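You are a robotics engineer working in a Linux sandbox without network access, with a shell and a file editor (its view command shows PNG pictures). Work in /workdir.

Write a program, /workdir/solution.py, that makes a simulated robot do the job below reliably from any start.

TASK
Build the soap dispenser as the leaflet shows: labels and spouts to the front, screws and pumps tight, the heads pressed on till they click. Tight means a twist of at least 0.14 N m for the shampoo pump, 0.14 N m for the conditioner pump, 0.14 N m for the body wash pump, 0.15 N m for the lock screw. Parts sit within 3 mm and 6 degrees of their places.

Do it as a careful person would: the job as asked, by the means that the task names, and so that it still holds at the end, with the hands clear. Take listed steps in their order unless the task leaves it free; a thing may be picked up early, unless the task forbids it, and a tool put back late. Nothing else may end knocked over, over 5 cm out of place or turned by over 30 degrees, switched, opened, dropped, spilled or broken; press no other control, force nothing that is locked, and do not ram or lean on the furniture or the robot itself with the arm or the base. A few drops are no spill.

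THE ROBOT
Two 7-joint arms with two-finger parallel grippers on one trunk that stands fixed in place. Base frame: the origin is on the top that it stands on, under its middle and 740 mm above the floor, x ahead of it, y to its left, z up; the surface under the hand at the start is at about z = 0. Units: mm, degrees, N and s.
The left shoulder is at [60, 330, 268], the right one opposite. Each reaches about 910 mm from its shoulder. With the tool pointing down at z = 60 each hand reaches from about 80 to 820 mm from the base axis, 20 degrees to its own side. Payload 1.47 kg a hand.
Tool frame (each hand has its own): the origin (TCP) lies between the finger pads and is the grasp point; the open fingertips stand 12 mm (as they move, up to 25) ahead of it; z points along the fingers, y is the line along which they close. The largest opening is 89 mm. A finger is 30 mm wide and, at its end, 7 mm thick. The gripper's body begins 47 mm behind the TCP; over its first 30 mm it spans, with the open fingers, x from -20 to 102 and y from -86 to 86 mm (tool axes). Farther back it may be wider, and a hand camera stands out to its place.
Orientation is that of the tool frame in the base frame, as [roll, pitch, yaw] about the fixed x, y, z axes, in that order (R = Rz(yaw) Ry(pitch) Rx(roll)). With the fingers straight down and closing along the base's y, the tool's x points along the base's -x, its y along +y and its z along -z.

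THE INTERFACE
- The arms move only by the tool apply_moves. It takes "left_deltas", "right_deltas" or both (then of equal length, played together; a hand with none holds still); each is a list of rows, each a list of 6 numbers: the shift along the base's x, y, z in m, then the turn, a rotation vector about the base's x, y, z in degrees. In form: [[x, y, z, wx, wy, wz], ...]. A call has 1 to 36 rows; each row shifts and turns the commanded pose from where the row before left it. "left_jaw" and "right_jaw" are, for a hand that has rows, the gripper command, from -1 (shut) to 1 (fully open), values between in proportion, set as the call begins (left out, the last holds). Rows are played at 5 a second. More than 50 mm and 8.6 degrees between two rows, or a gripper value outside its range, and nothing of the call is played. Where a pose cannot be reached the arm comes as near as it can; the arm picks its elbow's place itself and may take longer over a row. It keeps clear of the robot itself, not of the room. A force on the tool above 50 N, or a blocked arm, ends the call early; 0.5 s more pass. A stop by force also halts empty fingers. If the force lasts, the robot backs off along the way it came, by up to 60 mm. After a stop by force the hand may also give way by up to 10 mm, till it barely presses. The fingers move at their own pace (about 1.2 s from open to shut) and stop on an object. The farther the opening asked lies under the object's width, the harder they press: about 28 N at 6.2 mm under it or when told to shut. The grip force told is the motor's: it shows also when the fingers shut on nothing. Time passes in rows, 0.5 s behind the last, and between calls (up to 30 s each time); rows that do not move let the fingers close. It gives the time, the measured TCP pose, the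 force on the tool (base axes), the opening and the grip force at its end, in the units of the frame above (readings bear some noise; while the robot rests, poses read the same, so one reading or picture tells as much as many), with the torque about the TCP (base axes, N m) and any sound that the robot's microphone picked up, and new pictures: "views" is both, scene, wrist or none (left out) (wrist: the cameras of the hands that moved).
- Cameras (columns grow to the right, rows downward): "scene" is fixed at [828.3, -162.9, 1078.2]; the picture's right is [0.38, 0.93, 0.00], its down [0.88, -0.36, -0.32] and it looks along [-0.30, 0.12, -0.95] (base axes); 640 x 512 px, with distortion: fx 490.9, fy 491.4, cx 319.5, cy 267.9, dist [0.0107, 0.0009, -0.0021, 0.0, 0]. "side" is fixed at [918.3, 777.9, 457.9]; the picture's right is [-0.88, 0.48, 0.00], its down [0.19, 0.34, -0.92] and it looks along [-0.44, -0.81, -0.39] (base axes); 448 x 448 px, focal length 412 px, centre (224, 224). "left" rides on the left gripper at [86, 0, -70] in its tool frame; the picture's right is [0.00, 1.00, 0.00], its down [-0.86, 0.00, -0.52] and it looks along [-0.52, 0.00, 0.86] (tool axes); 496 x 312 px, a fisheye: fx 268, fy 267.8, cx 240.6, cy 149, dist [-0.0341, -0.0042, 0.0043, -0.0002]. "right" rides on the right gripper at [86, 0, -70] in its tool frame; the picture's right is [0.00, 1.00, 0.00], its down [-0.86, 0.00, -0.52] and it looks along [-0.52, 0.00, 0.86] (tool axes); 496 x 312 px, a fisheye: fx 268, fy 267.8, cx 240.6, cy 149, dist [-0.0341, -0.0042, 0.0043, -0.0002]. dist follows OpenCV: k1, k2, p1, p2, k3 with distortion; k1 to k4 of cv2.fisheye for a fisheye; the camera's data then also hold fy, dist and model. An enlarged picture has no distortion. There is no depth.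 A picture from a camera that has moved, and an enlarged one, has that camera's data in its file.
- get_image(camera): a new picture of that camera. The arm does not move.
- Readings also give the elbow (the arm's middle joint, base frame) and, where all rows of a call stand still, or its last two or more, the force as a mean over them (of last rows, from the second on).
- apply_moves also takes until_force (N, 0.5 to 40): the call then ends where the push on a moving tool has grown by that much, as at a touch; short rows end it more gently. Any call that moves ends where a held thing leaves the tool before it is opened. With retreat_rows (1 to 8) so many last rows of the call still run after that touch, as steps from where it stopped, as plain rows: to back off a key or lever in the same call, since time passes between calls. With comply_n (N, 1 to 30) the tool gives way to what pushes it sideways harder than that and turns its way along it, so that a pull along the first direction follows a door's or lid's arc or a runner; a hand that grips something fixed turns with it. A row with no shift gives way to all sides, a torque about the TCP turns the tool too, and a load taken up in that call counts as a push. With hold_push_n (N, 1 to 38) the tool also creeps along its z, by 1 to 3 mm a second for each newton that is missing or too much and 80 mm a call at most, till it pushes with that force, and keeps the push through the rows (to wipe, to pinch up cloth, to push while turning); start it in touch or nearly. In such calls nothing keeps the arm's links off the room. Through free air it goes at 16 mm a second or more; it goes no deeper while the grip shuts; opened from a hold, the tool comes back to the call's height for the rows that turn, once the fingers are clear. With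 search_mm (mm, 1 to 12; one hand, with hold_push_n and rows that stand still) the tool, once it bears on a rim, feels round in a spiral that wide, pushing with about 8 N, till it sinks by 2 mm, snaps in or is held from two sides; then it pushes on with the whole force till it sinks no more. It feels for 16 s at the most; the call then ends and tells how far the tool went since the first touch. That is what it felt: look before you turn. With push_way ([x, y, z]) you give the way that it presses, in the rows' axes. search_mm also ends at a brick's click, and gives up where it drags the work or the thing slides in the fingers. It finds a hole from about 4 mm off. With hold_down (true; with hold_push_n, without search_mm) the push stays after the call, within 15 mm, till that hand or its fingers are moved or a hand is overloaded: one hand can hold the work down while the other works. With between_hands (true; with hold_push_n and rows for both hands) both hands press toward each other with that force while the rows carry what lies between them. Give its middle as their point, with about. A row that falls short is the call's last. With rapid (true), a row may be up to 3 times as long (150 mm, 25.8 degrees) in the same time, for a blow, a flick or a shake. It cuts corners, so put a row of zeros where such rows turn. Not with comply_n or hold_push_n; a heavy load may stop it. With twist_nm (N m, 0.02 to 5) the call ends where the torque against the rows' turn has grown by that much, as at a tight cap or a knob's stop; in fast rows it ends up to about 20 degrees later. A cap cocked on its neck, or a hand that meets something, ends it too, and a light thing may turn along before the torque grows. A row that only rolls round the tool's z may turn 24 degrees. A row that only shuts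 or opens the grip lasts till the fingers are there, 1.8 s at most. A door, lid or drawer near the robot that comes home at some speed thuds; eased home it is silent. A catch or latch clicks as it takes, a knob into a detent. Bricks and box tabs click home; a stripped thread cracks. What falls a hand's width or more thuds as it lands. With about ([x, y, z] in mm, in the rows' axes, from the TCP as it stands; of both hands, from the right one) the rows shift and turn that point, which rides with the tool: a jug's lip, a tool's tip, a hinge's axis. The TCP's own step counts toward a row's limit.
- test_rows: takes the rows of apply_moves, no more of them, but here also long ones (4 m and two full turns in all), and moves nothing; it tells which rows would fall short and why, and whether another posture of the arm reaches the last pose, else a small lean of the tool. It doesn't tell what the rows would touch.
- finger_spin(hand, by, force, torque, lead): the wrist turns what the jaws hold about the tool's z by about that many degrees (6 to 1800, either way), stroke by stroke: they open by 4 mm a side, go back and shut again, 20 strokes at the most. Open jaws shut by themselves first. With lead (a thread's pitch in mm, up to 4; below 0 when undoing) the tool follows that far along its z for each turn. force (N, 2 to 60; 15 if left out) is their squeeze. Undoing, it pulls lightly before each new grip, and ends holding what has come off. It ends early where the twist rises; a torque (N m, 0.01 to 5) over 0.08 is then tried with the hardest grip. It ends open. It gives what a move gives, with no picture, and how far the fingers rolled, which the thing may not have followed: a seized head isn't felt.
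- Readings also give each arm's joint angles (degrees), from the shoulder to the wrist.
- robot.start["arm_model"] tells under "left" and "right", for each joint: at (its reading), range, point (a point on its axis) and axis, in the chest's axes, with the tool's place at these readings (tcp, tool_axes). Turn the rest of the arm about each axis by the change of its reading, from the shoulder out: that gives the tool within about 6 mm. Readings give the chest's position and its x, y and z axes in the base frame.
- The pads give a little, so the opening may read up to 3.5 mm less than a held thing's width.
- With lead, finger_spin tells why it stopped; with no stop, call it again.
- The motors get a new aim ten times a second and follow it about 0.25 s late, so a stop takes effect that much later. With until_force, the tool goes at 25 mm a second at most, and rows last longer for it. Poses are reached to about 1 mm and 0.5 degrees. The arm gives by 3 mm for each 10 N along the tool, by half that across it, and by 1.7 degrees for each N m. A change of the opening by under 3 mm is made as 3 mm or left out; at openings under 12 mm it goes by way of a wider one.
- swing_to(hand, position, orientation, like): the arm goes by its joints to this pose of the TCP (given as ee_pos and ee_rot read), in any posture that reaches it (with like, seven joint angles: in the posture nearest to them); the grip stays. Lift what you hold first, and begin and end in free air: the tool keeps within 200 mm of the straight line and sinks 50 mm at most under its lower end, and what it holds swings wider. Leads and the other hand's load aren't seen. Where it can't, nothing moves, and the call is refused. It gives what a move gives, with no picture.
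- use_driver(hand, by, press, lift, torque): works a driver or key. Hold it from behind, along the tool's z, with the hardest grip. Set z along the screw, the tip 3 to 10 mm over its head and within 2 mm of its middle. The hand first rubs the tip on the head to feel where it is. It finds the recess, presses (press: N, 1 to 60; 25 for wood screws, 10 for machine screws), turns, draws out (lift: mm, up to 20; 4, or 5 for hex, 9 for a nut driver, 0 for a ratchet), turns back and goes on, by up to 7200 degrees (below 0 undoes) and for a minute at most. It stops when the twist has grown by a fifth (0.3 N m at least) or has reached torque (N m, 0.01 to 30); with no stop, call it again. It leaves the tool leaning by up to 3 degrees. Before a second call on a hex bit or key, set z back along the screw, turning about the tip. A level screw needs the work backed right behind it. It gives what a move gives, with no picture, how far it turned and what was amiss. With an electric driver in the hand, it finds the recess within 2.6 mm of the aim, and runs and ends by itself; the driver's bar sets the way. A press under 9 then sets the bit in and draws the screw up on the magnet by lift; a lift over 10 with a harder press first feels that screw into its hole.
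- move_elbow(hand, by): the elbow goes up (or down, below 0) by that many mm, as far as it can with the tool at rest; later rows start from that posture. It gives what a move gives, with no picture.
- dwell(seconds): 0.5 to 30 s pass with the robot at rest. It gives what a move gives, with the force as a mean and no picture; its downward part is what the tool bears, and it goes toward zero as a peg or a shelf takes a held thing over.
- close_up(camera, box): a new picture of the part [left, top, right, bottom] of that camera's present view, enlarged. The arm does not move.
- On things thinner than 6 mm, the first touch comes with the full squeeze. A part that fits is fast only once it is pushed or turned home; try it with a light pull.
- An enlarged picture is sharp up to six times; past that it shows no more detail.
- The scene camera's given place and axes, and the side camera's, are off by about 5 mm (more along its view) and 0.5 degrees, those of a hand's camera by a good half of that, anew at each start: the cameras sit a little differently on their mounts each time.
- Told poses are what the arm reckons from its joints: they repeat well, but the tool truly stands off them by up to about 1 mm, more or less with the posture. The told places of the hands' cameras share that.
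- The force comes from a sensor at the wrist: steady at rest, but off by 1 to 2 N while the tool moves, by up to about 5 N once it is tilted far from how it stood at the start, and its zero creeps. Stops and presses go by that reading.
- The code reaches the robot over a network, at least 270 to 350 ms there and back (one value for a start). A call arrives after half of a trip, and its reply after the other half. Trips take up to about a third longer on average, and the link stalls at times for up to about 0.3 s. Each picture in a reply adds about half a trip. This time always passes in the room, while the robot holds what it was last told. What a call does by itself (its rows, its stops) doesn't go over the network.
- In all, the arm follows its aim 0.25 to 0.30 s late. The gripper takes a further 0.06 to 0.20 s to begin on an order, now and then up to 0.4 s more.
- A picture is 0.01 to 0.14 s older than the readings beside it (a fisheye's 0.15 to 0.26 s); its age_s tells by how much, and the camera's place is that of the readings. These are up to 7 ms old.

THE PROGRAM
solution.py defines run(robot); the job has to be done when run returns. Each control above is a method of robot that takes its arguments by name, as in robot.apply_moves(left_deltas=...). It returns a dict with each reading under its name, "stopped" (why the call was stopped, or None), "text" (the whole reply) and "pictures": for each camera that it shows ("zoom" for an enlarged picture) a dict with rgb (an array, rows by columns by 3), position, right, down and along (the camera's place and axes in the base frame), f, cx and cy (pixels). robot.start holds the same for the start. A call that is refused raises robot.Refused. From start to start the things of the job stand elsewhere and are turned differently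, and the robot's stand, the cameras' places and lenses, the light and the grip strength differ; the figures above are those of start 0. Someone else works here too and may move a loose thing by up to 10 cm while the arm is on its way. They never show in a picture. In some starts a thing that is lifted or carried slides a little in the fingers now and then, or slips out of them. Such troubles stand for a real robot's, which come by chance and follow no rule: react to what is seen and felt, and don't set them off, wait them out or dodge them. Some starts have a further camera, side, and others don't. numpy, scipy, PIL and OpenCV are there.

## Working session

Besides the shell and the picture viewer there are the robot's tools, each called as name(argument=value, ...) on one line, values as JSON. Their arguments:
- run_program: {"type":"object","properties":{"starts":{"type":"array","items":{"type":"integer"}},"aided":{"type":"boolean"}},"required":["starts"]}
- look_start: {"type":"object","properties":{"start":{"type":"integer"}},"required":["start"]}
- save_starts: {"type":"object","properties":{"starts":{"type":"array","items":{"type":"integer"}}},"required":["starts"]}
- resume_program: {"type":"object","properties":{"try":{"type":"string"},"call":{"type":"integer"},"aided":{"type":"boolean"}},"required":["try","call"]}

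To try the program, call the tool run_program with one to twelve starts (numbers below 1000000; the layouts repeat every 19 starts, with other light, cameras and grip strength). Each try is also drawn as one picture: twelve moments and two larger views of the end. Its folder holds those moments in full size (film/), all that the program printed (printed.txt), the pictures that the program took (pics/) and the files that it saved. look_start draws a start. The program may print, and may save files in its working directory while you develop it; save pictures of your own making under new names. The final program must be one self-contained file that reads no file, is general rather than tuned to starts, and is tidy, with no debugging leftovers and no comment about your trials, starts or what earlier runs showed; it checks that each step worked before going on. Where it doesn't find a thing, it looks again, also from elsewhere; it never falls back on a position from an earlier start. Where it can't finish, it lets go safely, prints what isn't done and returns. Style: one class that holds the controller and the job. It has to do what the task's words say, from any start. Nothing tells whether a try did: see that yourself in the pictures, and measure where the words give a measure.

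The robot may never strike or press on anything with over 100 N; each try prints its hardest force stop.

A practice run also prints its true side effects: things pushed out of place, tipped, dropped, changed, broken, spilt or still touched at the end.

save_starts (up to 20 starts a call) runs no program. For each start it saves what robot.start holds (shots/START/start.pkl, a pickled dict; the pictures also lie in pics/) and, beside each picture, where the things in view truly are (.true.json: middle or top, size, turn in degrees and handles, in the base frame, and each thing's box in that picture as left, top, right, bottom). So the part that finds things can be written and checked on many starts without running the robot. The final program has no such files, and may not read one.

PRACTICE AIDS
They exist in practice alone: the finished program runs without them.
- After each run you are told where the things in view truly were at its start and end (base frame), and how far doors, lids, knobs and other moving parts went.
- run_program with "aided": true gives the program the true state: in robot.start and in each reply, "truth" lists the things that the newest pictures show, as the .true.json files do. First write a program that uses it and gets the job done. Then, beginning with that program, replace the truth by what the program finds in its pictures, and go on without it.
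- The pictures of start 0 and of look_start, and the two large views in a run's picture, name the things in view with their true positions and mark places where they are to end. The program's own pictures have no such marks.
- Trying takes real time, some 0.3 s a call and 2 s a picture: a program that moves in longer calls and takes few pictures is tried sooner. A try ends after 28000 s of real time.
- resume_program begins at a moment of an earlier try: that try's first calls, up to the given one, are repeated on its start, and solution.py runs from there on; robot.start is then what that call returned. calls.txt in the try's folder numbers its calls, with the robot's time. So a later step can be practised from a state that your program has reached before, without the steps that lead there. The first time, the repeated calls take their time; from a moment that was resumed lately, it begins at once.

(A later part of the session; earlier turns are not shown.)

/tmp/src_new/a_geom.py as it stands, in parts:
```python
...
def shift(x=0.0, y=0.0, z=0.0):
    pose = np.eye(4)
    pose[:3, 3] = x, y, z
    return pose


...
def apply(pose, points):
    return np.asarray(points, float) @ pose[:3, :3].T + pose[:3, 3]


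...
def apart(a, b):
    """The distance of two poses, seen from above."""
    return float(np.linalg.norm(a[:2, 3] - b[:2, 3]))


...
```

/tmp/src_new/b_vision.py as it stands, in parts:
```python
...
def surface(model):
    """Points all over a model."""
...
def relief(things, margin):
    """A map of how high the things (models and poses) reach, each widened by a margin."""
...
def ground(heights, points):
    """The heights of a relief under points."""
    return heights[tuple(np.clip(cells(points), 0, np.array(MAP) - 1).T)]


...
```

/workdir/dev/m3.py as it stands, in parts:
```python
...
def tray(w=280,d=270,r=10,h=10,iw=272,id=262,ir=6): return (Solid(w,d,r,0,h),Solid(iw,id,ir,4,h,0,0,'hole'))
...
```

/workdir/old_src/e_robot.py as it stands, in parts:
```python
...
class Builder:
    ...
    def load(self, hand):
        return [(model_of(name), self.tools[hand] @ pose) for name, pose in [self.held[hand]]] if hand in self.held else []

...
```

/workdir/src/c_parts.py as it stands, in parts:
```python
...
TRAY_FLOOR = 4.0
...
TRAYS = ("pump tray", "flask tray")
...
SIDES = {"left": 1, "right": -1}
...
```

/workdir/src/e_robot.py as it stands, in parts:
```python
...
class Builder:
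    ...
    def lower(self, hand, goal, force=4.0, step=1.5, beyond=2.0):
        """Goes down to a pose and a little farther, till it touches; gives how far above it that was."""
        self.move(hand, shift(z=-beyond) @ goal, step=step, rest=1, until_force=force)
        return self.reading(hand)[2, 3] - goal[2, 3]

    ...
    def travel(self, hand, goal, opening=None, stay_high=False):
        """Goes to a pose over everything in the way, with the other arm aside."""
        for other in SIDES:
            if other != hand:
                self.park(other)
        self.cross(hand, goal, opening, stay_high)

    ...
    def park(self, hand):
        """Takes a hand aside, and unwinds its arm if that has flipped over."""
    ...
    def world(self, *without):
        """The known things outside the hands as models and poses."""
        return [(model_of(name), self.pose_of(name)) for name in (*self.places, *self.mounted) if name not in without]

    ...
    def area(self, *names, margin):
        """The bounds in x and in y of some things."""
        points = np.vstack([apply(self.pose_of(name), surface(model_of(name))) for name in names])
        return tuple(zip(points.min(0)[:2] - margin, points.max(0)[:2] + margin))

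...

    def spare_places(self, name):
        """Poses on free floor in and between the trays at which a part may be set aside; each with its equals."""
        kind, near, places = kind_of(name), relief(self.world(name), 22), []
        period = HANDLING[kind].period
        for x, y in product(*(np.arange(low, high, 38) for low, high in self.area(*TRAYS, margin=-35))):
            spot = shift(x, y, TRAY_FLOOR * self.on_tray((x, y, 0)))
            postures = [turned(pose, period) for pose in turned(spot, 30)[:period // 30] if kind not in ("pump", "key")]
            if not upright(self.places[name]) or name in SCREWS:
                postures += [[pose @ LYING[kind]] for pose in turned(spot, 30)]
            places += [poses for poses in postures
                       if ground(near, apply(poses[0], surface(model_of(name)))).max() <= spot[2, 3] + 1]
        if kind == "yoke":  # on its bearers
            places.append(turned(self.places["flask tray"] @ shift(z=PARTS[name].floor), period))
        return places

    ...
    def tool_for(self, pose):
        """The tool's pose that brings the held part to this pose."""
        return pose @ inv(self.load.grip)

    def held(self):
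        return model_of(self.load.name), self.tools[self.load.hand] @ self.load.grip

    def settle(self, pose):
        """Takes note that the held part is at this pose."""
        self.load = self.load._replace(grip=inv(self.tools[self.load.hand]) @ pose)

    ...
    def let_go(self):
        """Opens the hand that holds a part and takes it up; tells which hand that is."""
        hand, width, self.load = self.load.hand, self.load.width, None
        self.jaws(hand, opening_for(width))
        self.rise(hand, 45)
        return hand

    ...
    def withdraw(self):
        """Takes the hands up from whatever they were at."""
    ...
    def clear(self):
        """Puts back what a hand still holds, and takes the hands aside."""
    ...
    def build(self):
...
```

```bash
cd /workdir && sed -n 810,1147p src/e_robot.py
```

```text
    def fetch(self, name, target, seat):
        """Gets a part into a hand in a grip that takes it to its seat."""
        for _ in range(5):
            if not self.load:
                if kind_of(name) == "flask" and upright(self.places[name]):
                    self.face_front(name)
                self.take(name, target, seat)
            if self.load.target:
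                return
            self.set_down(self.load.place)
        raise Failed(f"the {name} does not come into the right grip")

    def release(self):
        """Leaves the held part in its seat; tells which hand held it."""
        self.mounted[self.load.name] = inv(self.places["stand"]) @ self.destination()
        return self.let_go()

    def confirm(self, hand, name):
        """Makes sure that a part sits in its seat."""
        seat, kind = self.mounted[name], kind_of(name)
        view = self.look(hand, (model_of(name), self.pose_of(name)), margin=10)
        score = self.measure([view], name, (3, 3, 2, 0, 0, 0 if HANDLING[kind].period == 30 else 20 if kind == "head" else 3))
        self.note("seated", name, round(score, 2), inv(seat) @ self.mounted[name])
        if score < SURE + 0.1 or differ(self.mounted[name], seat, 6, 6):
            self.places[name] = self.places["stand"] @ self.mounted.pop(name)
            self.examine(name)
            if differ(self.places[name], self.places["stand"] @ seat, 4.5, 6):
                raise Stuck(f"the {name} does not sit in its place")
            del self.places[name]
        self.mounted[name] = seat

    # ---- the steps

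    def mount(self, name, seat, target="stand"):
        """Puts a part into its seat, a pose in the target's frame."""
        self.fetch(name, target, seat)
        self.insert(HANDLING[kind_of(name)].depth)
        self.confirm(self.release(), name)

    def set_screw(self, name):
        """Puts a screw into the free post that is farther from the screws' tray."""
        if not self.load and name not in self.places:
            self.find_screws()
        seats = [shift(side * POST_X, 0, SCREW_SET - POST_TOP) for side in (-1, 1)]
        seat = max((seat for seat in seats if all(apart(self.mounted["yoke"] @ seat, self.mounted[screw]) > 20
                                                  for screw in SCREWS if screw in self.mounted)),
                   key=lambda seat: apart(self.pose_of("yoke") @ seat, shift(*shoulder(self.nearer_hand(self.places["pump tray"])))))
        self.mount(name, seat, "yoke")

    def spin(self, hand, left):
        """Turns a pump that has so far left to go, gently at first; tells whether it resists the twist."""
        stopped = self.call("finger_spin", hand=hand, by=1150, lead=float(np.clip(left / 3, 0.1, PUMP_LEAD)),
                            force=15 if left > PUMP_LEAD else 60, torque=TIGHT)["stopped"] or ""
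        self.tools[hand] = self.reading(hand)
        reached = re.search(r"about ([\d.]+) N m", stopped)
        return float(reached[1]) >= FIRM if reached else "torque asked" in stopped

    def wring(self, hand, left):
        """Runs a screw down that has so far left to go, with the fingertips just over the yoke."""
        width, stroke, stops = HANDLING["screw"].width, SCREW_LEAD * 220 / 360, 0
        self.lower(hand, shift(z=-left) @ self.tools[hand], 3, step=1.0, beyond=4)
        self.rise(hand, 1.1)
        for count in range(round(left / stroke) + 3):
            self.jaws(hand, width + 5.5)
            back = int(np.clip(round((110 - wrist_turn(hand, self.tools[hand])) / 20), 1, 11))
            self.play(hand, [(0, 0, stroke / 11, 0, 0, 20)] * back)
            self.jaws(hand, 0)
            if not self.grips(hand, width):
                raise Failed("the fingers did not close on the screw")
            stops = 0 if self.play(hand, [(0, 0, -stroke / 11, 0, 0, -20)] * 11, twist_nm=FIRM) else stops + 1
            if stops == 2:
                break
        return True

    def upright_hand(self, name, hold):
        """The hand that best reaches a mounted part from straight above."""
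        pose, reliefs = self.pose_of(name), self.reliefs(name)
        return min(SIDES, key=lambda hand: strain(hand, flat(*pose[:3, 3], bearing(hand, pose)) @ hold.pose,
                                                  hold.opening, 30, reliefs))

    def sight(self, hand, name, hold):
        """Measures the stand and a screw or pump in it from two sides; gives the tool's pose to hold that."""
        views = []
        for spin in (-65, 0):
            pose = self.pose_of(name)
            self.travel(hand, flat(*pose[:3, 3] + [0, 0, 45], bearing(hand, pose) + spin) @ hold.pose, hold.opening)
            if not views:
                self.expect([self.look(hand, (STAND, self.places["stand"]), margin=10)], "stand", (6, 6, 0, 0, 0, 3))
            views.append(self.look(hand, (model_of(name)[1:], self.pose_of(name)), margin=12))
        self.expect(views, name, (3, 3, 7, 0, 0, 0))
        return flat(*self.pose_of(name)[:3, 3], bearing(hand, pose)) @ hold.pose

    def tighten(self, name, tight, twist):
        """Turns a screw or a pump with the fingers till its foot is down at this height and it resists."""
        hold = min(holds(kind_of(name)), key=lambda each: each.pose[2, 2])
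        hand, firm = self.upright_hand(name, hold), False
        for _ in range(6):
            tool = self.sight(hand, name, hold)
            left = self.mounted[name][2, 3] - tight
            self.note("left", name, round(left, 1), firm)
            if firm and left < 2:
                self.mounted[name][2, 3] = tight
                return
            self.reach(hand, shift(z=40) @ tool, shift(z=30) @ tool, rest=0)
            if self.lower(hand, tool, step=4, beyond=0) > 3:
                raise Failed(f"the fingers met something over the {name}")
            firm = twist(hand, max(left, 0))
            self.mounted[name][2, 3] = max(tight, self.mounted[name][2, 3] + self.tools[hand][2, 3] - tool[2, 3])
            self.jaws(hand, hold.opening)
            self.rise(hand, 45)
        raise Stuck(f"the {name} does not turn tight")

    def fasten(self, name):
        """Runs a screw down in its post."""
        if name not in self.mounted:
            self.set_screw(name)
        self.tighten(name, SCREW_TIGHT, self.wring)

    def sight_tip(self, top):
        """Looks for the key's tip against a screw's dark top and corrects the grip; tells whether that was right."""
        hand, lever = self.load.hand, KEY[-1].low
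        eye = (inv(self.load.grip) @ CAMERA)[:3, 3]
        self.rise(hand, 9, step=3)
        for guess in (0, 6, -6, 12, -12):
            self.reach(hand, self.tool_for(top @ shift(guess + 9 * eye[0] / eye[2], 0, 9)), step=3)
            view = self.look(hand, (SCREW[1:], self.pose_of(self.load.target)), margin=16)
            key = self.held()[1]
            (x, y), contrast = bright_tip(view, key)
            self.note("tip", view, key, x, y, contrast)
            if contrast > 0.5:
                self.settle(stepped(key, key @ shift(z=lever), (0, 0, 0, *np.degrees([y / lever, -x / lever]), 0)))
                self.measure([view], self.load.target, (1.5, 1.5, 0, 0, 0, 0))
                return math.hypot(x, y) < 1.5 and contrast > 0.7
        return False

    def gauge_key(self):
        """Finds how the key sits in the fingers, where it may have slid: by a touch on its screw's rim, and by sight."""
        self.align(RECESS + 16)
        for _ in range(5):
            top = self.destination() @ shift(z=RECESS)
            slide = self.peck(self.load.hand, self.tool_for(shift(z=-10) @ top), (0, 3.5, 0), 0) - 10
            self.note("touched", round(slide, 1))
            self.settle(shift(z=-slide if self.state["stopped"] else -8) @ self.held()[1])
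            if self.sight_tip(top) and abs(slide) < 1.5:
                return

    def turn_key(self, goal, spot):
        """Turns the key by a stroke under a light push, so that it drops in, and lifts it out.

        Tells whether the screw resisted, and how far the tip sank under the screw's top.
        """
        hand = self.load.hand
        self.peck(hand, goal, spot, 0)
        key = shift(*self.sinking(hand, RECESS)) @ self.held()[1]
        arc = [self.tool_for(key @ turn(z=-angle)) for angle in np.linspace(0, SWING, 20)]
        self.move(hand, arc[0], step=1.5, rest=1, pressing=True)
        firm = not self.move(hand, *arc[1:], pressing=True, twist_nm=TIGHT) and "torque" in self.state["stopped"]
        depth = goal[2, 3] + RECESS - self.reading(hand)[2, 3]
        slack = self.tool_for(self.held()[1] @ turn(z=5 * firm))
        self.move(hand, slack, shift(z=goal[2, 3] + RECESS + 3 - slack[2, 3]) @ slack, step=2.5, rest=0)
        return firm, depth

    def lock(self, name):
        """Turns a screw tight with the key."""
        hand, screw = self.nearer_hand(self.places["pump tray"]), self.pose_of(name)
        seat = shift(z=SCREW[-1].high - RECESS) @ turn(z=bearing(hand, screw) + SWING / 2 - yaw_of(screw))
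        options = [(hand, hold) for hold in holds("key")]
        if self.strains("key", options, [screw @ seat], self.reliefs("key"))[0].min() == np.inf:
            print(f"The key does not reach the {name}; it stays as tight as the fingers turned it.")
            return
        self.fetch("key", name, seat)
        self.load = self.load._replace(target=name, place=seat)
        self.gauge_key()
        goal, spots = self.tool_for(self.destination()), list(PECKS[:12])
        for _ in range(20):
            firm, depth = self.turn_key(goal, 0.8 * np.array(spots[0]))
            self.note("stroke", spots[0], firm, round(depth, 1))
            if depth < HANDLING["key"].within:
                spots.pop(0)
            elif firm:
                return
            if depth > RECESS + 1.5 or not spots:  # beside the head, or nowhere in
                break
        raise Stuck(f"the key does not turn the {name} tight")

    def lock_screws(self):
        """Turns both screws tight with the key, the farther one first: a grip for that suits both."""
        base = shift(*shoulder(self.nearer_hand(self.places["pump tray"])))
        for name in sorted(SCREWS, key=lambda name: -apart(self.pose_of(name), base)):
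            self.lock(name)

    def stow_key(self):
        """Puts the key back into its holder; if it misses the hole, it has slid and is gauged anew."""
        hand, place, depth = self.load.hand, self.load.origin, KEY_HOLDER[0].high
        for again in range(4):
            if again:
                self.gauge_key()
            self.travel(hand, self.tool_for(shift(z=depth + 40) @ place))
            view = self.look(hand, (KEY_HOLDER, place), margin=12)
            place = best_of([(place, SURE), fit([view], KEY_HOLDER, place, (6, 6, 0, 0, 0, 1), [self.held()])])[0]
            self.reach(hand, self.tool_for(shift(z=depth + 16) @ place), step=10, rest=0)
            if self.peck_in(self.tool_for(shift(z=-2) @ place), depth / 3, tries=9):
                self.places["key"] = place
                self.let_go()
                return
            self.rise(hand, 30)
        raise Stuck("the key does not go into its holder")

    def put_back(self):
        """Returns what a hand holds to where it came from."""
        if self.load and self.load.name == "key":
            self.stow_key()
        elif self.load:
            self.set_down(self.load.origin)

    def fit_pump(self, colour):
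        """Screws a pump into its flask."""
        name = f"{colour} pump"
        if name not in self.mounted:
            self.mount(name, shift(z=PUMP_SET - PLATE), f"{colour} flask")
        self.tighten(name, PUMP_TIGHT, self.spin)

    def press_top(self, name, force):
        """Presses on a head with the fingertips, which stand a little apart to keep it level."""
        hold = Hold(grasp((0, 0, 23), 0, 0, 12), 12, 12, 0)
        hand, pose = self.upright_hand(name, hold), self.pose_of(name)
        tool = flat(*pose[:3, 3], bearing(hand, pose)) @ hold.pose
        self.travel(hand, shift(z=35) @ tool, hold.opening)
        self.reach(hand, shift(z=SOCKET + 4) @ tool, step=10)
        self.lower(hand, tool, 3)
        self.press(hand, force)
        self.reach(hand, shift(z=35) @ tool, step=10)
        self.confirm(hand, name)

    def press_head(self, colour):
        """Presses a head on its pump with the spout to the front: in the grip and, if need be, from above."""
        name, pump = f"{colour} head", f"{colour} pump"
        if name not in self.mounted:
            self.mounted[pump] = shift(*self.mounted[pump][:3, 3])
            self.fetch(name, pump, flat(0, 0, STEM_TOP - SOCKET, -90))
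            self.clicked = False
            self.insert(SOCKET)
            self.press(self.load.hand, 30)
            self.confirm(self.release(), name)
        for force in (32, 40):
            if not self.clicked:
                self.press_top(name, force)
        if not self.clicked:
            raise Stuck(f"the {name} does not click")

    def steps(self):
        """The steps in the leaflet's order."""
        yield Step(1, "finding the parts", None, self.survey)
        yield Step(2, "the drip pan", "pan", partial(self.mount, "pan", shift(0, PAN_Y, PLATE)))
        yield Step(3, "the drip grid", "grid", partial(self.mount, "grid", shift(0, PAN_Y, PLATE + PAN_FLOOR)))
        for k, colour in enumerate(COLOURS):
            pocket = shift((k - 1) * POCKET_PITCH, POCKET_Y, PLATE)
            yield Step(4, f"the {colour} flask", f"{colour} flask", partial(self.mount, f"{colour} flask", pocket))
        yield Step(5, "the yoke", "yoke", partial(self.mount, "yoke", shift(0, POCKET_Y, POST_TOP)))
        for screw in SCREWS:
            yield Step(6.1, f"the {screw}", screw, partial(self.set_screw, screw))
        for screw in SCREWS:
            yield Step(6.2, f"running down the {screw}", screw, partial(self.fasten, screw))
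        yield Step(6.3, "tightening the screws", "key", self.lock_screws)
        yield Step(6.4, "putting back the key", "key", self.put_back)
        for colour in COLOURS:
            yield Step(7, f"the {colour} pump", f"{colour} pump", partial(self.fit_pump, colour))
        for colour in COLOURS:
            yield Step(8, f"the {colour} head", f"{colour} head", partial(self.press_head, colour))

    def withdraw(self):
        """Takes the hands up from whatever they were at."""
        self.call("dwell", seconds=0.5)
        for hand in SIDES:
            self.tools[hand] = self.reading(hand)
            if not (self.load and self.load.hand == hand) and self.state[f"{hand}_gripper_force"] > 5:
                self.jaws(hand, opening_for(self.gap(hand)))
            if self.tools[hand][2, 3] < 260:
                self.rise(hand, 25, step=5, until_force=8)

    def recover(self, needed):
        """Looks over the table anew for all that is loose, and above all for the part that is needed."""
        views = self.overview()
        for name in PARTS:
            if name in self.places and name != needed:
                self.locate(views, name)
        if needed in SCREWS:
            self.places.pop(needed, None)
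        elif needed not in self.mounted and not self.load:
            self.seek(views, needed)

    def attempt(self, step, lost):
        """Does a step, trying again where it goes wrong; tells whether it is done."""
        for attempt in range(ATTEMPTS):
            try:
                if attempt:
                    self.withdraw()
                if lost and step.part:
                    self.recover(step.part)
                step.action()
                return True
            except (Failed, self.robot.Refused) as failure:
                print(f"{step.what}: {failure}")
                self.note("FAILED", step.what, failure)
                lost = not isinstance(failure, Stuck)
        return False

    def clear(self):
        """Puts back what a hand still holds, and takes the hands aside."""
        try:
            self.withdraw()
            self.put_back()
            for hand in SIDES:
                self.park(hand)
        except (Failed, self.robot.Refused) as failure:
            print(f"clearing the hands: {failure}")

    def build(self):
        steps, failures = list(self.steps()), Counter()
        while steps:
            step = min((step for step in steps if step.stage == steps[0].stage),
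                       key=lambda step: (failures[step.what], np.floor(self.hindrance(step.part))))
            if failures[step.what] == ROUNDS:
                break
            if self.attempt(step, lost=failures[step.what] > 0):
                steps.remove(step)
                continue
            failures[step.what] += 1
            self.clear()
            if self.load:
                break
        self.clear()
        print("Not done: " + ", ".join(step.what for step in steps) if steps else "The dispenser is built.")


def run(robot):
    Builder(robot).build()
```

```bash
cd /workdir && python3 - <<'EOF'
p='src/e_robot.py'
s=open(p).read()
old=s[s.index('    def clear(self):'):s.index('    def build(self):')]
new='''    def clear(self):
        """Puts back or else lays down what a hand still holds, and takes the hands aside."""
        for put_away in (self.put_back, self.put_back, self.lay_down):
            try:
                self.withdraw()
                if self.load:
                    put_away()
                for hand in SIDES:
                    self.park(hand)
                return
            except (Failed, self.robot.Refused) as failure:
                print(f"clearing the hands: {failure}")

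'''
s=s.replace(old,new)
old='''    def fit_pump(self, colour):'''
new='''    def lay_down(self):
        """Lowers the held part onto free floor in the trays, as near as can be to where it came from."""
        hand, name, (model, pose), near = self.load.hand, self.load.name, self.held(), relief(self.world(), 22)
        pose = shift(*-pose[:2, 3], TRAY_FLOOR - apply(pose, surface(model))[:, 2].min()) @ pose
        place = min((shift(*spot) @ pose for spot in self.tray_spots()), key=lambda each: (
            max(TRAY_FLOOR + 1, ground(near, apply(each, surface(model))).max()), apart(each, self.load.origin)))
        self.travel(hand, self.tool_for(shift(z=30) @ place), stay_high=True)
        self.lower(hand, self.tool_for(place), step=3, beyond=6)
        self.places[name] = self.held()[1]
        self.let_go()
        print(f"The {name} could not be put back; it is laid down in a tray.")

    def fit_pump(self, colour):'''
s=s.replace(old,new)
old='''    def spare_places(self, name):'''
new='''    def tray_spots(self):
        return product(*(np.arange(low, high, 38) for low, high in self.area(*TRAYS, margin=-35)))

    def spare_places(self, name):'''
s=s.replace(old,new)
s=s.replace('''        for x, y in product(*(np.arange(low, high, 38) for low, high in self.area(*TRAYS, margin=-35))):
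            spot =''','''        for x, y in self.tray_spots():
            spot =''')
s=s.replace('"""Takes note that the held part is at this pose."""','"""Corrects the grip: the held part is at this pose."""')
open(p,'w').write(s)
EOF
cat dev/mock.py; awk 'length>120{print FILENAME":"FNR": "length}' src/*.py; cat /tmp/o0 /tmp/o1 | cut -c1-200
```

```text
exec(open('/workdir/dev/s3.py').read().split("if __name__")[0])
LY={2:(-5,-124,0),18:(1,-126,180),8:(-3,-91,180),14:(29,-91,15),15:(-23,-99,85),3:(30,-159,120)}
def true_screws(s,A):
    out=[]
    for x in truth(s)['lock screw']:
        if x['tilt']>45:
            a=LY[s]; out.append(A@flat(a[0],a[1],4 if a[1]>-140 else 0,a[2])@LYING["screw"])
        else: out.append(shift(*x['centre'][:2],4))
    if len(out)<2: out.append(A@shift(-2,-108,4))
    return out
class Refused(Exception): pass
class Mock:
    Refused=Refused
    def __init__(self,s):
        self.start=pickle.load(open(f'/workdir/shots/{s}/start.pkl','rb')); self.st=dict(self.start); self.t=0; self.calls=0; self.pics=0; self.low=(99,)
        self.T={}
        for h in SIDES:
            p=shift(*self.st[h+'_ee_pos']); p[:3,:3]=Rotation.from_euler('xyz',self.st[h+'_ee_rot'],degrees=True).as_matrix(); self.T[h]=p
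        self.j7={h:self.st[h+'_joint angles'][6] for h in SIDES}; self.maxj=0; self.jw=''; self.far=0
    def reply(self,stopped=None):
        r=dict(self.st); self.calls+=1
        for h,p in self.T.items():
            r[h+'_ee_pos']=p[:3,3].tolist(); r[h+'_ee_rot']=Rotation.from_matrix(p[:3,:3]).as_euler('xyz',degrees=True).tolist()
            r[h+'_joint angles']=POSTURE[:6]+[self.j7[h]]; r[h+'_elbow']=shoulder(h)+[0,0,200]
        r['stopped']=stopped; r['t']=self.t; return r
    def apply_moves(self,**a):
        for h in SIDES:
            if h+'_deltas' in a:
                rows=np.array(a[h+'_deltas']); assert len(rows)<=36; self.t+=len(rows)*.2+.9
                assert np.linalg.norm(rows[:,:3],axis=1).max()<=.05 and np.linalg.norm(rows[:,3:],axis=1).max()<=(24 if not rows[:,3:5].any() else 8.6),rows
                if h+'_jaw' in a:
                    g=44.5*(a[h+'_jaw']+1); self.st[h+'_finger_gap']=g if g>1 else self.b.lasthold.width; self.st[h+'_gripper_force']=0 if g>1 else 28
                b=self.b; skip=b.touching
                R=relief(b.world(skip),0); gp=surface(gripper(round(self.st[h+'_finger_gap'])))
                if a.get('until_force',0)>=18: rows=rows[:3]
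                if a.get('until_force',0)==3 and 'running' in b.what: rows=rows[:-5]
                if a.get('until_force',0)==3 and 'tighten' in b.what and b.load: rows=rows[:-7]
                ab=self.T[h][:3,3]+a['about'] if 'about' in a else None
                for r in rows:
                    p=self.T[h]; c=p[:3,3] if ab is None else ab; q=shift(*(c+1000*r[:3]))@turn(*r[3:])@shift(*-c)@p
                    self.j7[h]+=SIDES[h]*wrap(wrist_turn(h,q)-wrist_turn(h,p)); self.T[h]=q; self.maxj=max(self.maxj,abs(self.j7[h])); self.jw=b.what if abs(self.j7[h])==self.maxj else self.jw
                    if 'until_force' in a: self.t+=max(0,np.linalg.norm(r[:3])*1000/25-.2)
                    self.low=min(self.low,(round(headroom(R,apply(q,gp)).min(),1),b.what,self.calls))
                    d=np.linalg.norm(arm_line(h,q)[0]-shoulder(h))
                    if d>642: print('   stretch',round(d),b.what,q[:3,3].round())
                    self.far=max(self.far,d)
        r=self.reply('torque' if 'twist_nm' in a and (self.calls%3==0 or 'tighten' in b.what) or a.get('until_force',0)>=18 else None)
        if a.get('until_force',0)>=28: r['heard']='snap'
        return r
    def finger_spin(self,hand,by,lead,**a):
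        self.T[hand]=shift(z=-3*lead)@self.T[hand]; self.t+=65; return self.reply('the torque asked' if lead<.3 or lead>2 else None)
    def move_elbow(self,**a): return self.reply()
    def dwell(self,**a): return self.reply()
    def use_driver(self,**a): self.t+=30; return self.reply()
def fit(views,model,pose,*a,**k): return pose,np.float64(.9)
def refine(views,model,pose,*a,**k): return pose
def agreement(*a,**k): return .9
def dark_spots(views,area,near,reach,others,tint): return np.array([apply(p,[0,0,12]) for p in B.TS if p[2,3]<50]+[[500,300,17.]])
def fit_screw(views,spot,others):
    p=min(B.TS,key=lambda p:apart(p@shift(z=12),spot)); return p,np.float64(.8 if apart(p@shift(z=12),spot)<16 else .2)
def shows_label(view,pose): return not differ(pose,B.TP[B.touching],5,10)
def bright_tip(view,key): return (.2,.1),1.
def colour_share(*a): return 1.
def in_sight(view,points,others=()): return np.ones(len(points),bool)
def search(views,part,area,tint,keep):
    n=[k for k in PARTS if PARTS[k].model==part.model and PARTS[k].colour==part.colour][0]; p=B.TP[n]
    return [p@inv(part.posture)] if upright(p)==upright(part.posture) else [shift(1,1)]
class MB(Builder):
    touching=None; what=''; drops={}
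    def look(self,*a,**k): self.robot.pics+=1; self.robot.t+=.6; return {}
    def survey(self):
        self.overview(); self.places.update(self.TP)
        for hand in SIDES:
            stand=self.places['stand']
            for spin,height in((-115,175),(-40,215),(40,165),(115,190)): self.look_from(hand,bearing(hand,stand)+spin,40,height,STAND,stand,10)
    def find(self,views,name,part,area):
        Builder.find(self,views,name,part,area); p=self.TP[name]
        return p,np.float64(.8 if upright(p)==upright(part.posture) else .3)
    def face_front(self,name): self.touching=name; Builder.face_front(self,name)
    def take(self,name,*a):
        self.touching=name; Builder.take(self,name,*a)
        if name in SCREWS: self.TS=[p for p in self.TS if apart(p,self.load.origin)>5]
        if name in self.drops:
            self.TP[name]=self.drops.pop(name)(self,name); self.robot.st[self.load.hand+'_finger_gap']=0.; self.rise(self.load.hand,10)
    def set_down(self,place):
        name=self.load.name; Builder.set_down(self,place); self.TP[name]=place
        if name in SCREWS: self.TS.append(place)
    def tighten(self,name,*a): self.touching=name; self.lasthold=holds(kind_of(name))[0]; Builder.tighten(self,name,*a)
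    def peck(self,hand,goal,spot,lift):
        if spot[1]==3.5: self.move(hand,shift(z=10)@goal); self.state['stopped']='touch'; return 10.2
        r=Builder.peck(self,hand,goal,spot,lift); return r+12 if spot[1]==5.5 else r+8*('head' in self.load.name)
    def press(self,hand,force): Builder.press(self,hand,force); self.clicked=True
    def attempt(self,st,lost): self.what=st.what; return Builder.attempt(self,st,lost)
    def shove(self,name): self.touching=name; self.pre=self.places[name]; Builder.shove(self,name)
    def note(self,w,*a):
        if w=='shove':
            cost,hand,gap,st,en=a
            if cost<np.inf: d=en[:3,3]-st[:3,3]; d*=1-4/np.linalg.norm(d); self.TS=[shift(*d)@p if apart(p,self.pre)<3 else p for p in self.TS]; self.plans.append(f'SHOVE{hand[0]}{180-lean_of(st):.0f}g{gap}d{np.linalg.norm(d):.0f}/{cost:.1f}')
        if w=='plan':
            name,(hand,hold),take,cost,start,goal,aside=a; self.lasthold=hold
            tool=start@hold.pose
            self.plans.append(f"{''.join(x[0] for x in name.split()) if ' ' in name else name[:2]}:{hand[0]}{180-lean_of(tool):.0f}/{take:.1f}+{cost:.1f}"+('*' if aside else '')+(f'@{goal[:2,3].round()}w{hold.width}' if aside else ''))
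rng=np.random.default_rng(int(os.environ.get('SEED',0)))
def fallen(b,name):
    R=relief(b.world(name),2)
    while True:
        x,y=b.places['stand'][:2,3]+rng.uniform(-1,1,2)*(150,330); z=4*b.on_tray((x,y,0)); p=flat(x,y,z,rng.uniform(0,360))@LYING[kind_of(name)]
        if x>b.places['stand'][0,3]-110 and ground(R,apply(p,surface(model_of(name)))).max()<=z+.5: b.plans.append(f'DROP{x:.0f},{y:.0f},{heading(p[:,2]):.0f}/9'); return p
if __name__=='__main__':
  for s in map(int,sys.argv[1:]):
    t=time.time(); r=Mock(s); B=b=MB(r); r.b=b; b.drops={n:fallen for n in os.environ.get('DROP','').split(',') if n}; b.plans=[]; b.TP=true_places(s); b.TS=true_screws(s,b.TP['pump tray'])
    import io,contextlib; o=io.StringIO()
    with contextlib.redirect_stdout(o): b.build()
    L=list(dict.fromkeys(l[:90] for l in o.getvalue().split('\n') if l and 'is built' not in l)); print(s,*L[:3],f't{r.t:.0f} calls{r.calls} pics{r.pics} j7 {r.maxj:.0f} {r.jw[-12:]} far{r.far:.0f} low {r.low[0]:.1f} {r.low[1][4:]}',f'',' '.join(p for p in b.plans[6:] if 'SHOVE' in p or sum(map(float,p.split('/')[1].split('*')[0].split('+')))>3),flush=True)
src/b_vision.py:42: 122
src/c_parts.py:33: 122
src/c_parts.py:146: 128
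src/c_parts.py:217: 123
src/d_search.py:90: 122
src/d_search.py:97: 127
src/e_robot.py:186: 121
src/e_robot.py:425: 124
src/e_robot.py:508: 121
src/e_robot.py:649: 132
src/e_robot.py:835: 126
src/e_robot.py:860: 133
src/e_robot.py:950: 121
```

```bash
cd /workdir && cat src/a_geom.py src/c_parts.py
```

```text
"""Builds the soap dispenser of the leaflet with two arms.

Every part is a small solid model whose edges are fitted to pictures. The scene camera tells
roughly where things are; the hand cameras, calibrated on the stand, measure each part before it
is gripped, again in the fingers, and the place where it goes. Lengths are mm, angles degrees.
"""
import math
import re
from collections import Counter, namedtuple
from functools import lru_cache, partial
from itertools import product

import cv2
import numpy as np
from scipy.fft import fft2, ifft2
from scipy.optimize import least_squares
from scipy.spatial.transform import Rotation


# ---------------------------------------------------------------- poses (4 x 4 matrices)

def shift(x=0.0, y=0.0, z=0.0):
    pose = np.eye(4)
    pose[:3, 3] = x, y, z
    return pose


def turn(x=0.0, y=0.0, z=0.0):
    pose = np.eye(4)
    pose[:3, :3] = Rotation.from_rotvec([x, y, z], degrees=True).as_matrix()
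    return pose


def flat(x, y, z, yaw):
    return shift(x, y, z) @ turn(z=yaw)


def nudge(step):
    """The pose for six numbers: a shift and a rotation vector."""
    return shift(*step[:3]) @ turn(*step[3:])


def inv(pose):
    return np.linalg.inv(pose)


def apply(pose, points):
    return np.asarray(points, float) @ pose[:3, :3].T + pose[:3, 3]


def heading(vector):
    return math.degrees(math.atan2(vector[1], vector[0]))


def yaw_of(pose):
    return heading(pose[:, 0])


def lean_of(pose):
    return math.degrees(math.acos(np.clip(pose[2, 2], -1, 1)))


def wrap(angle, period=360.0):
    return (angle + period / 2) % period - period / 2


def apart(a, b):
    """The distance of two poses, seen from above."""
    return float(np.linalg.norm(a[:2, 3] - b[:2, 3]))


def differ(a, b, distance, angle):
    error = inv(a) @ b
    return (np.linalg.norm(error[:3, 3]) > distance
            or Rotation.from_matrix(error[:3, :3]).magnitude() > math.radians(angle))


def downward(yaw, pitch=0.0):
    """The tool pointing down with its camera toward yaw; pitch swings the fingers that way."""
    return turn(z=yaw) @ turn(x=180) @ turn(y=pitch)



# ---------------------------------------------------------------- the parts

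TRAY_FLOOR = 4.0
PLATE, POST_TOP, PAN_FLOOR, NECK_TOP, STEM_TOP = 10.0, 115.0, 4.0, 126.0, 139.0
POCKET_Y, POCKET_PITCH, POST_X, PAN_Y = 20.0, 62.0, 104.0, -34.0
COLOURS = ("orange", "green", "blue")  # from left to right, as on the leaflet
CHROMAS = {"orange": (0.39, -0.48), "green": (-0.37, -0.31), "blue": (-0.40, 0.45), "yellow": (0.22, -1.07)}

# Models stand on z = 0 with their front toward -y; a head's spout points along x.
STAND = (Solid(229.3, 118.9, 1, 0, PLATE, 0, 0.5),
         Solid(179.9, 53.8, 1.5, PLATE, 19.8, 0, POCKET_Y),
         *(Solid(47.3, 47.3, 0.1, PLATE, 19.9, k * POCKET_PITCH, POCKET_Y, "hole") for k in (-1, 0, 1)),
         Solid(177.3, 47.2, 1.5, PLATE, 13, 0, PAN_Y), Solid(171.1, 41.1, 0.1, PLATE, 13, 0, PAN_Y, "hole"),
         *(rod(13.9, PLATE, POST_TOP, k * POST_X, POCKET_Y) for k in (-1, 1)),
         *(rod(6, POST_TOP, POST_TOP, k * POST_X, POCKET_Y, "mark") for k in (-1, 1)))
PAN = (Solid(169.8, 39.8, 2, 0, 14), Solid(164.2, 34.3, 0.1, PAN_FLOOR, 14, 0, 0, "hole"))
GRID = (Solid(161.8, 32, 1.5, 0, 3), Solid(24, 7.7, 1.5, 3, 23),
        *(Solid(4.5, 21.9, 0.1, 3, 3, side * (21.9 + 10.5 * k), 0, "mark") for side in (-1, 1) for k in range(6)))
FLASK = (Solid(45.8, 45.8, 4.9, 0.7, 104.7), rod(24.8, 104.7, NECK_TOP), rod(17.4, NECK_TOP, NECK_TOP, kind="mark"))
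YOKE = (Solid(227.4, 39.7, 8.2, 0, 6), *(rod(27, 0, 6, k * POCKET_PITCH, 0, "hole") for k in (-1, 0, 1)),
        *(rod(7.3, 0, 6, k * POST_X, 0, "hole") for k in (-1, 1)))
SCREW = (rod(5.9, 0.3, 18), rod(9.8, 18, 23.5))
PUMP = (rod(4.2, 0, 82), rod(13, 92, 105), rod(32.8, 105.4, 121.2), rod(30, 123, 123, kind="mark"),
        rod(7.3, 123, 137.5), rod(5, STEM_TOP, STEM_TOP, kind="mark"))
HEAD = (rod(22, 0, 16), rod(19, 17.8, 17.8, kind="mark"), Solid(36, 7.9, 1.5, 12.5, 16, 28, 0))
KEY = (rod(5.6, 0, 94), Solid(55.5, 17.5, 4, 94.3, 110.3))
KEY_HOLDER = (Solid(31.7, 31.7, 2, 0, 40), rod(7.6, 40, 40, kind="mark"))
RIM = (Solid(280, 270, 10, 0, 11.5), Solid(270, 260, 5, TRAY_FLOOR, 11.5, 0, 0, "hole"))
FLASK_TRAY = (*RIM, *(Solid(8, 78, 0.5, TRAY_FLOOR, 14, k * 85) for k in (-1, 1)))
BLOCK, HOLDER = (20, -108), (90, -108)  # where a tray holds the screws and the key
PUMP_TRAY = (*RIM, Solid(171, 38, 1, 111, 116, 0, 105), *(Solid(9, 38, 1, TRAY_FLOOR, 111, k * 81, 105) for k in (-1, 1)),
             Solid(71.8, 22, 2, TRAY_FLOOR, 16, *BLOCK), *(rod(6.6, 16, 16, x, -108, "mark") for x in (-2, 42)),
             Solid(31.7, 31.7, 2, TRAY_FLOOR, 44, *HOLDER))

# Parts on their sides, with their tops toward x and their bulk over the origin.
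LYING = {"screw": shift(-11.9, 0, 2.4) @ turn(y=82), "flask": shift(-52.7, 0, 22.9) @ turn(y=90),
         "pump": shift(-113, 0, 8) @ turn(y=86)}

# Floor: the height at which a part waits. Level: the height of the outline that a search looks
# for. Period: the turn that leaves that outline the same.
Part = namedtuple("Part", "model floor level period colour posture", defaults=(None, np.eye(4)))
PARTS = {"stand": Part(STAND, 0, 14, 360),
         "pump tray": Part(PUMP_TRAY, 0, 11.5, 180), "flask tray": Part(FLASK_TRAY, 0, 11.5, 180),
         "yoke": Part(YOKE, 14, 6, 180), "grid": Part(GRID, TRAY_FLOOR, 3, 180), "pan": Part(PAN, TRAY_FLOOR, 14, 180),
         "key": Part(KEY, TRAY_FLOOR, 110, 180, "yellow"),
         **{f"{colour} flask": Part(FLASK, TRAY_FLOOR, 104, 90, colour) for colour in COLOURS},
         **{f"{colour} pump": Part(PUMP, 11, 122, 0, colour) for colour in COLOURS},
         **{f"{colour} head": Part(HEAD, TRAY_FLOOR, 17, 360, colour) for colour in COLOURS}}
FALLEN = {f"{colour} {kind}": Part(model, TRAY_FLOOR, level, 360, colour, LYING[kind])
          for colour in COLOURS for kind, model, level in (("flask", FLASK, 42), ("pump", PUMP, 16))}
FALLEN["yoke"] = PARTS["yoke"]._replace(floor=PLATE + NECK_TOP)
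TRAYS = ("pump tray", "flask tray")
FIXTURES = ("stand", *TRAYS)
LONG_PARTS = ("pan", "grid", "yoke")
SCREWS = ("first screw", "second screw")
TABLE = ((250, 760), (-600, 600))

# The fingers close on this width, with the middle of their ends at this point, turned by one of
# the yaws and leaning by up to pitch. Period: the turn that does not matter to the part's seat.
# Depth: how far the part goes into its seat. Within: so near its seat it is past all it could
# catch on; for a head, so far under the height at which it stands on the rim of its socket.
Handling = namedtuple("Handling", "width point yaws pitch period depth within")
HANDLING = {"pan": Handling(2.8, (0, -18.6, 11.5), (0, 180), 10, 180, 3.5, 1.6),
            "grid": Handling(8, (0, 0, 16.5), (0, 180), 10, 180, 10, 3),
            "flask": Handling(46, (0, 0, 69), (0, 180), 12, 360, 10, 3),
            "yoke": Handling(40, (0, 0, 6.2), (0, 180), 0, 180, 21, 4),
            "screw": Handling(9.8, (0, 0, 24.5), (0,), 24, 30, 11.5, 3.5),
            "pump": Handling(33, (0, 0, 115), (0,), 12, 30, 109, 1.9),
            "head": Handling(22, (0, 0, 8.5), (0, -15, 15, 180, 165, 195), 10, 360, 10, 1),
            "key": Handling(17.5, (0, 0, 86), (0,), 24, 180, 4, 2)}

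# Long parts go in tipped by an angle about an edge this far from their middle. The edge is that
# of holes (way 1) or the part's own (way -1). With a slope, the end so far from the middle goes first.
Tipping = namedtuple("Tipping", "angle edge way slope end")
TIPPING = {"grid": Tipping(12, 16, -1, 4, 81), "yoke": Tipping(20, 13.5, 1, 0, 0)}


def kind_of(name):
    return name.split()[-1]


def model_of(name):
    return SCREW if name in SCREWS else PARTS[name].model


def upright(pose):
    return lean_of(pose) < 45


def turned(pose, period):
    """A pose at all the turns about its upright axis that are a period apart."""
    return [pose @ turn(z=spin) for spin in range(0, 360, period if upright(pose) else 360)]


# ---------------------------------------------------------------- the arms

SIDES = {"left": 1, "right": -1}
CAMERA = shift(86.2, 0, -70.35) @ turn(y=-31.15) @ turn(z=90)  # a hand camera in the tool's frame
POSTURE = [0, -30, -20, 125, -10, 82, 10]  # the joint angles of an arm that waits aside
LONGEST = 640.0  # from a shoulder to its wrist
CORNER = 10.5    # from the middle of a finger's end to the centre of a rounded corner

Hold = namedtuple("Hold", "pose width opening cost")  # the pose is the tool's in a part's frame
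MAKESHIFT = 6.0  # a hold that costs this much serves only to set a part aside


def fingertip(gap):
    """How far the fingertips stand ahead of the TCP at an opening."""
    return math.sqrt(55 ** 2 - ((gap - 17) / 2) ** 2) - 29.5


@lru_cache(maxsize=None)
def gripper(gap):
    """The hand in the tool's frame: fingers, links, body, the box on its back and, last, the camera."""
    tip = fingertip(gap)
    fingers = (Solid(width, depth, 0.1, tip - back, tip - front, 0, side * (gap + depth) / 2) for side in (-1, 1)
               for width, depth, front, back in ((24, 7, 0, 3), (31, 7, 3, 9), (31, 13.5, 9, 45),
                                                 (26, 30, 45, 58), (18, 55 - gap / 8, 58, 85)))
    return (*fingers, Solid(52, 104, 12, -80, -47), Solid(64, 104, 16, -115, -80), Solid(76, 104, 20, -150, -115),
            Solid(24, 40, 0.1, -118, -80, -45), Solid(50, 12, 0.1, -130, -88, 60), Solid(34, 28, 0.1, -98, -66, 95))


def opening_for(width):
    return max(round(width + 10), 14)


def grasp(point, yaw, pitch, width, offset=0.0, roll=0.0):
    """The tool's pose with the fingers' ends, or a place this offset from their middle, at a point.

    Rolled, it stands back as far as its lower finger would sink.
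    """
    back = abs(math.tan(math.radians(roll))) * (width / 2 + 8)
    return shift(*point) @ downward(yaw) @ turn(x=roll) @ turn(y=pitch) @ shift(-offset, 0, 5 - back - fingertip(width))


@lru_cache(maxsize=None)
def holds(kind):
    """The ways to hold a kind of part."""
    width, point, yaws, steepest = HANDLING[kind][:4]
    if kind == "key":  # leaning, the hand reaches farther; it grips so near the handle's end that it sees the tip
        return [Hold(grasp(np.add(point, (0.9 * pitch, 0, 0)), 0, pitch, width), width, opening_for(width), 0)
                for pitch in np.linspace(0, steepest, 4)]
    pitches = np.linspace(-steepest, steepest, 2 * math.ceil(steepest / 12) + 1)
    result = [Hold(grasp(point, yaw, pitch, width, offset), width, opening_for(width), (abs(wrap(yaw, 180)) + abs(offset)) / 30)
              for yaw in yaws for pitch in pitches for offset in ((0, -7, 7) if kind in ("head", "screw") else (0,))]
    if kind in ("flask", "pump"):  # aslant to lift it from its side, or square to turn it round on the floor
        result += [Hold(grasp(np.add(point, (-raised, 0, 0)), yaw, pitch * way, width), width, opening_for(width), 0)
                   for yaw, way in ((0, 1), (180, -1)) for pitch in (38, 45, 52, 75, 90) for raised in (2, 8)]
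    if kind == "yoke":  # toward an end, to fetch it from where it has fallen
        result += [Hold(grasp(np.add(point, (way * along, 0, 0)), yaw, 0, width), width, 48, MAKESHIFT + along / 20)
                   for yaw in yaws for way in (-1, 1) for along in (25, 50, 75, 95)]
    if kind == "head":  # with the fingers' lower corners, end to end or rolled, to fetch it from beside something tall
        result += [Hold(grasp(point, yaw, way * pitch, width, -way * CORNER), width, opening_for(width), 1)
                   for yaw in yaws for way in (-1, 1) for pitch in (28, 45)]
        result += [Hold(grasp((17.5, 0, 9), yaw, pitch, 57, -np.sign(pitch) * CORNER), 57, 65, MAKESHIFT)
                   for yaw in (90, 270) for pitch in (0, -15, 15, -30, 30)]
        result += [Hold(grasp((0, 0, 7.5), yaw, 0, width, roll=roll), width, opening_for(width), MAKESHIFT + 1)
                   for yaw in (0, 180) for roll in (-18, 18)]
    if kind == "screw":
        # A lying screw is pinched with the fingers' lower corners: across its head or from end to end.
        head, middle = (8.7, 0, 5.7), (0, 0, 5.7)
        lying = [(head, 180, pitch, width, -CORNER, 0) for pitch in (45, 52)]
        for pitch, side in [(0, 0)] + [(way * pitch, -way) for pitch in (0, 12, 24) for way in (-1, 1)]:
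            lying += [(head, yaw, pitch, width, CORNER * side, roll) for yaw in (0, 180) for roll in (0, -9, 9)]
            lying += [(middle, 90 * way + askew, pitch, 24, (CORNER + 3) * side, roll * way)
                      for way in (-1, 1) for askew in (0, -14, 14) for roll in (0, -9)]
        result += [Hold(inv(LYING[kind]) @ grasp(*grip), grip[3], round(grip[3] + 5),
                        grip[3] / 20 + (abs(grip[5]) + abs(wrap(grip[1], 90))) / 5) for grip in lying]
    return result


def shoulder(hand):
    return np.array([60.0, 330.0 * SIDES[hand], 268.0])


def arm_line(hand, pose):
    """Points along the wrist and the forearm behind the tool; the first is where these two meet."""
    joint, *wrist = apply(pose, [[0, 0, -247], [0, 0, -190], [0, 0, -275]])
    arm = joint - shoulder(hand)
    across = arm - (arm @ pose[:3, 2]) * pose[:3, 2]
    joint = joint - 76 * across / np.linalg.norm(across)
    length = np.linalg.norm(joint - shoulder(hand))
    elbow = (joint + shoulder(hand)) / 2 + [0, 0, 0.4 * math.sqrt(max(LONGEST ** 2 - length ** 2, 0))]
    return np.array([joint, *wrist, *(joint + share * (elbow - joint) for share in (0.3, 0.6))])


def bearing(hand, pose):
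    return heading(pose[:3, 3] - shoulder(hand))


def tool_yaw(pose):
    return heading(pose[:, 1]) + 90


def wrist_turn(hand, pose):
    """How far the tool is turned from the middle of the wrist's range."""
    return wrap(tool_yaw(pose) - bearing(hand, pose))


def strain(hand, pose, gap, rise, reliefs):
    """How awkward it is to come down on a pose from this rise; infinite if the arm cannot.

    The reliefs hold the things round about with a tight, a wide and a broad margin.
    """
    lean, wound = 180 - lean_of(pose), abs(wrist_turn(hand, pose))
    if lean > 55 or wound > 160 - 0.8 * lean:
        return np.inf
    joints = arm_line(hand, pose)
    stretch = max(np.linalg.norm(joints[0] + [0, 0, up] - shoulder(hand)) for up in (0, rise))
    if stretch > LONGEST or headroom(reliefs[2], joints).min() < 55:
        return np.inf
    if joints[0, 2] < 250 and joints[0, 1] * SIDES[hand] < 150:  # so low, the forearm has to stay on its own side
        return np.inf
    forearm = (joints[0] - joints[-1]) / np.linalg.norm(joints[0] - joints[-1])
    if forearm[2] * (forearm @ pose[:3, 2]) - pose[2, 2] < 0.15 * np.linalg.norm(forearm[:2]):  # the wrist would flip over
        return np.inf
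    local = surface(gripper(gap))
    points = apply(pose, local)
    tight, wide = headroom(reliefs[0], points), headroom(reliefs[1], points)
    if tight.min() < 0.2 or wide[local[:, 2] < -30].min() < 2.5:
        return np.inf
    cramped = 0.02 * (wide < 0).sum() + 5 * (wide.min() < -30)
    return (wound / 115) ** 4 + (lean / 25) ** 2 + (max(stretch - 580, 0) / 50) ** 2 + cramped
```

```bash
cd /workdir && for x in b_vision.py:42 d_search.py:90 d_search.py:97; do f=${x%%:*}; n=${x##*:}; sed -n "$((n-2)),$((n+2))p" src/$f; echo --; done; head -20 dev/s3.py; cat /tmp/o0 /tmp/o1 | cut -c1-200
```

```text
            rim, middle = outline(solid, 4.0)[0], np.array([solid.x, solid.y])
            rings = [(rim, z) for z in np.linspace(solid.low, solid.high, math.ceil((solid.high - solid.low) / 12) + 1)]
            rings += [(middle + share * (rim[::2] - middle), z) for share in (0.3, 0.65) for z in (solid.low, solid.high)]
            points += [np.column_stack([ring, np.full(len(ring), z)]) for ring, z in rings]
    return np.vstack(points)
--
    eye = apply(inv(pose), view["pose"][:3, 3])
    across = np.array([-eye[1], eye[0], 0]) / np.linalg.norm(eye[:2])
    spots = np.array([side * across + [0, 0, z] for z in np.arange(-5.25, 30, 1.5) for side in np.arange(-7.2, 7.3, 1.2)])
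    behind = spots + 0.3 * (spots - eye)
    inner, rim, outer = (hidden(grown(SCREW, by), behind, eye) for by in (0, 0.9, 2.4))
--
    weights = weights - in_sight(view, points) * (outer & ~rim) / (outer & ~rim).sum()
    used = weights != 0
    return sample(dark, project(view, points[used] + shifts[:, None])) @ weights[used] if used.any() else np.zeros(len(shifts))


--
exec(open('/workdir/dev/scenes.py').read()); exec(open('/workdir/src/e_robot.py').read())
NM={'stand':'dispenser stand','yoke':'bottle yoke','grid':'drip grid','pan':'drip pan'}
for c,n in zip(COLOURS,('shampoo','conditioner','body wash')): NM.update({c+' flask':n+' flask',c+' pump':n+' pump',c+' head':n+' pump head'})
def true_places(s):
    T=truth(s); A,B=tray_truth(s); P={'pump tray':A,'flask tray':B@shift(0,15),'key':A@shift(90,-108,4)}
    for k,n in NM.items():
        t=T[n]; p=flat(*t['centre'][:2],t['foot_top_z'][0],t['yaw'])
        if 'head' in k: p=p@turn(z=-90)@shift(-17.5)
        P[k]=p
    return P
if __name__=='__main__':
  D=scene_sets(sys.argv[1] if len(sys.argv)>1 else '01[12]_*')
  for k,(s,P) in list(D.items())[int(sys.argv[2])::int(sys.argv[3])]:
    b=Builder.__new__(Builder); b.places={}; b.mounted={}; b.load=None; b.tint=None; TP=true_places(s); t=time.time()
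    last={}
    def note(w,name,*f): last[name]=f[0]
    b.note=note
    V=[make_view(p,np.eye(4)) for p in P]; b.mounts={}; [b.locate(V,n) for n in FIXTURES]; b.calibrate('scene',FIXTURES,[V],9); R=b.places['stand']; b.tint=table_tint(V,R)
    y=heading(TP['pump tray'][:2,3]-TP['flask tray'][:2,3])-heading(b.places['pump tray'][:2,3]-b.places['flask tray'][:2,3])
    C=shift(*TP['stand'][:3,3])@turn(z=y)@shift(*-R[:3,3]); out=[f"yaw{wrap(yaw_of(C@R)-yaw_of(TP['stand'])):.1f}"]
0 t1339 calls447 pics119 j7 140 ng the parts far596 low -7.9 orange head  
1 t1354 calls450 pics119 j7 154 ng the parts far609 low -5.7 blue head  
```

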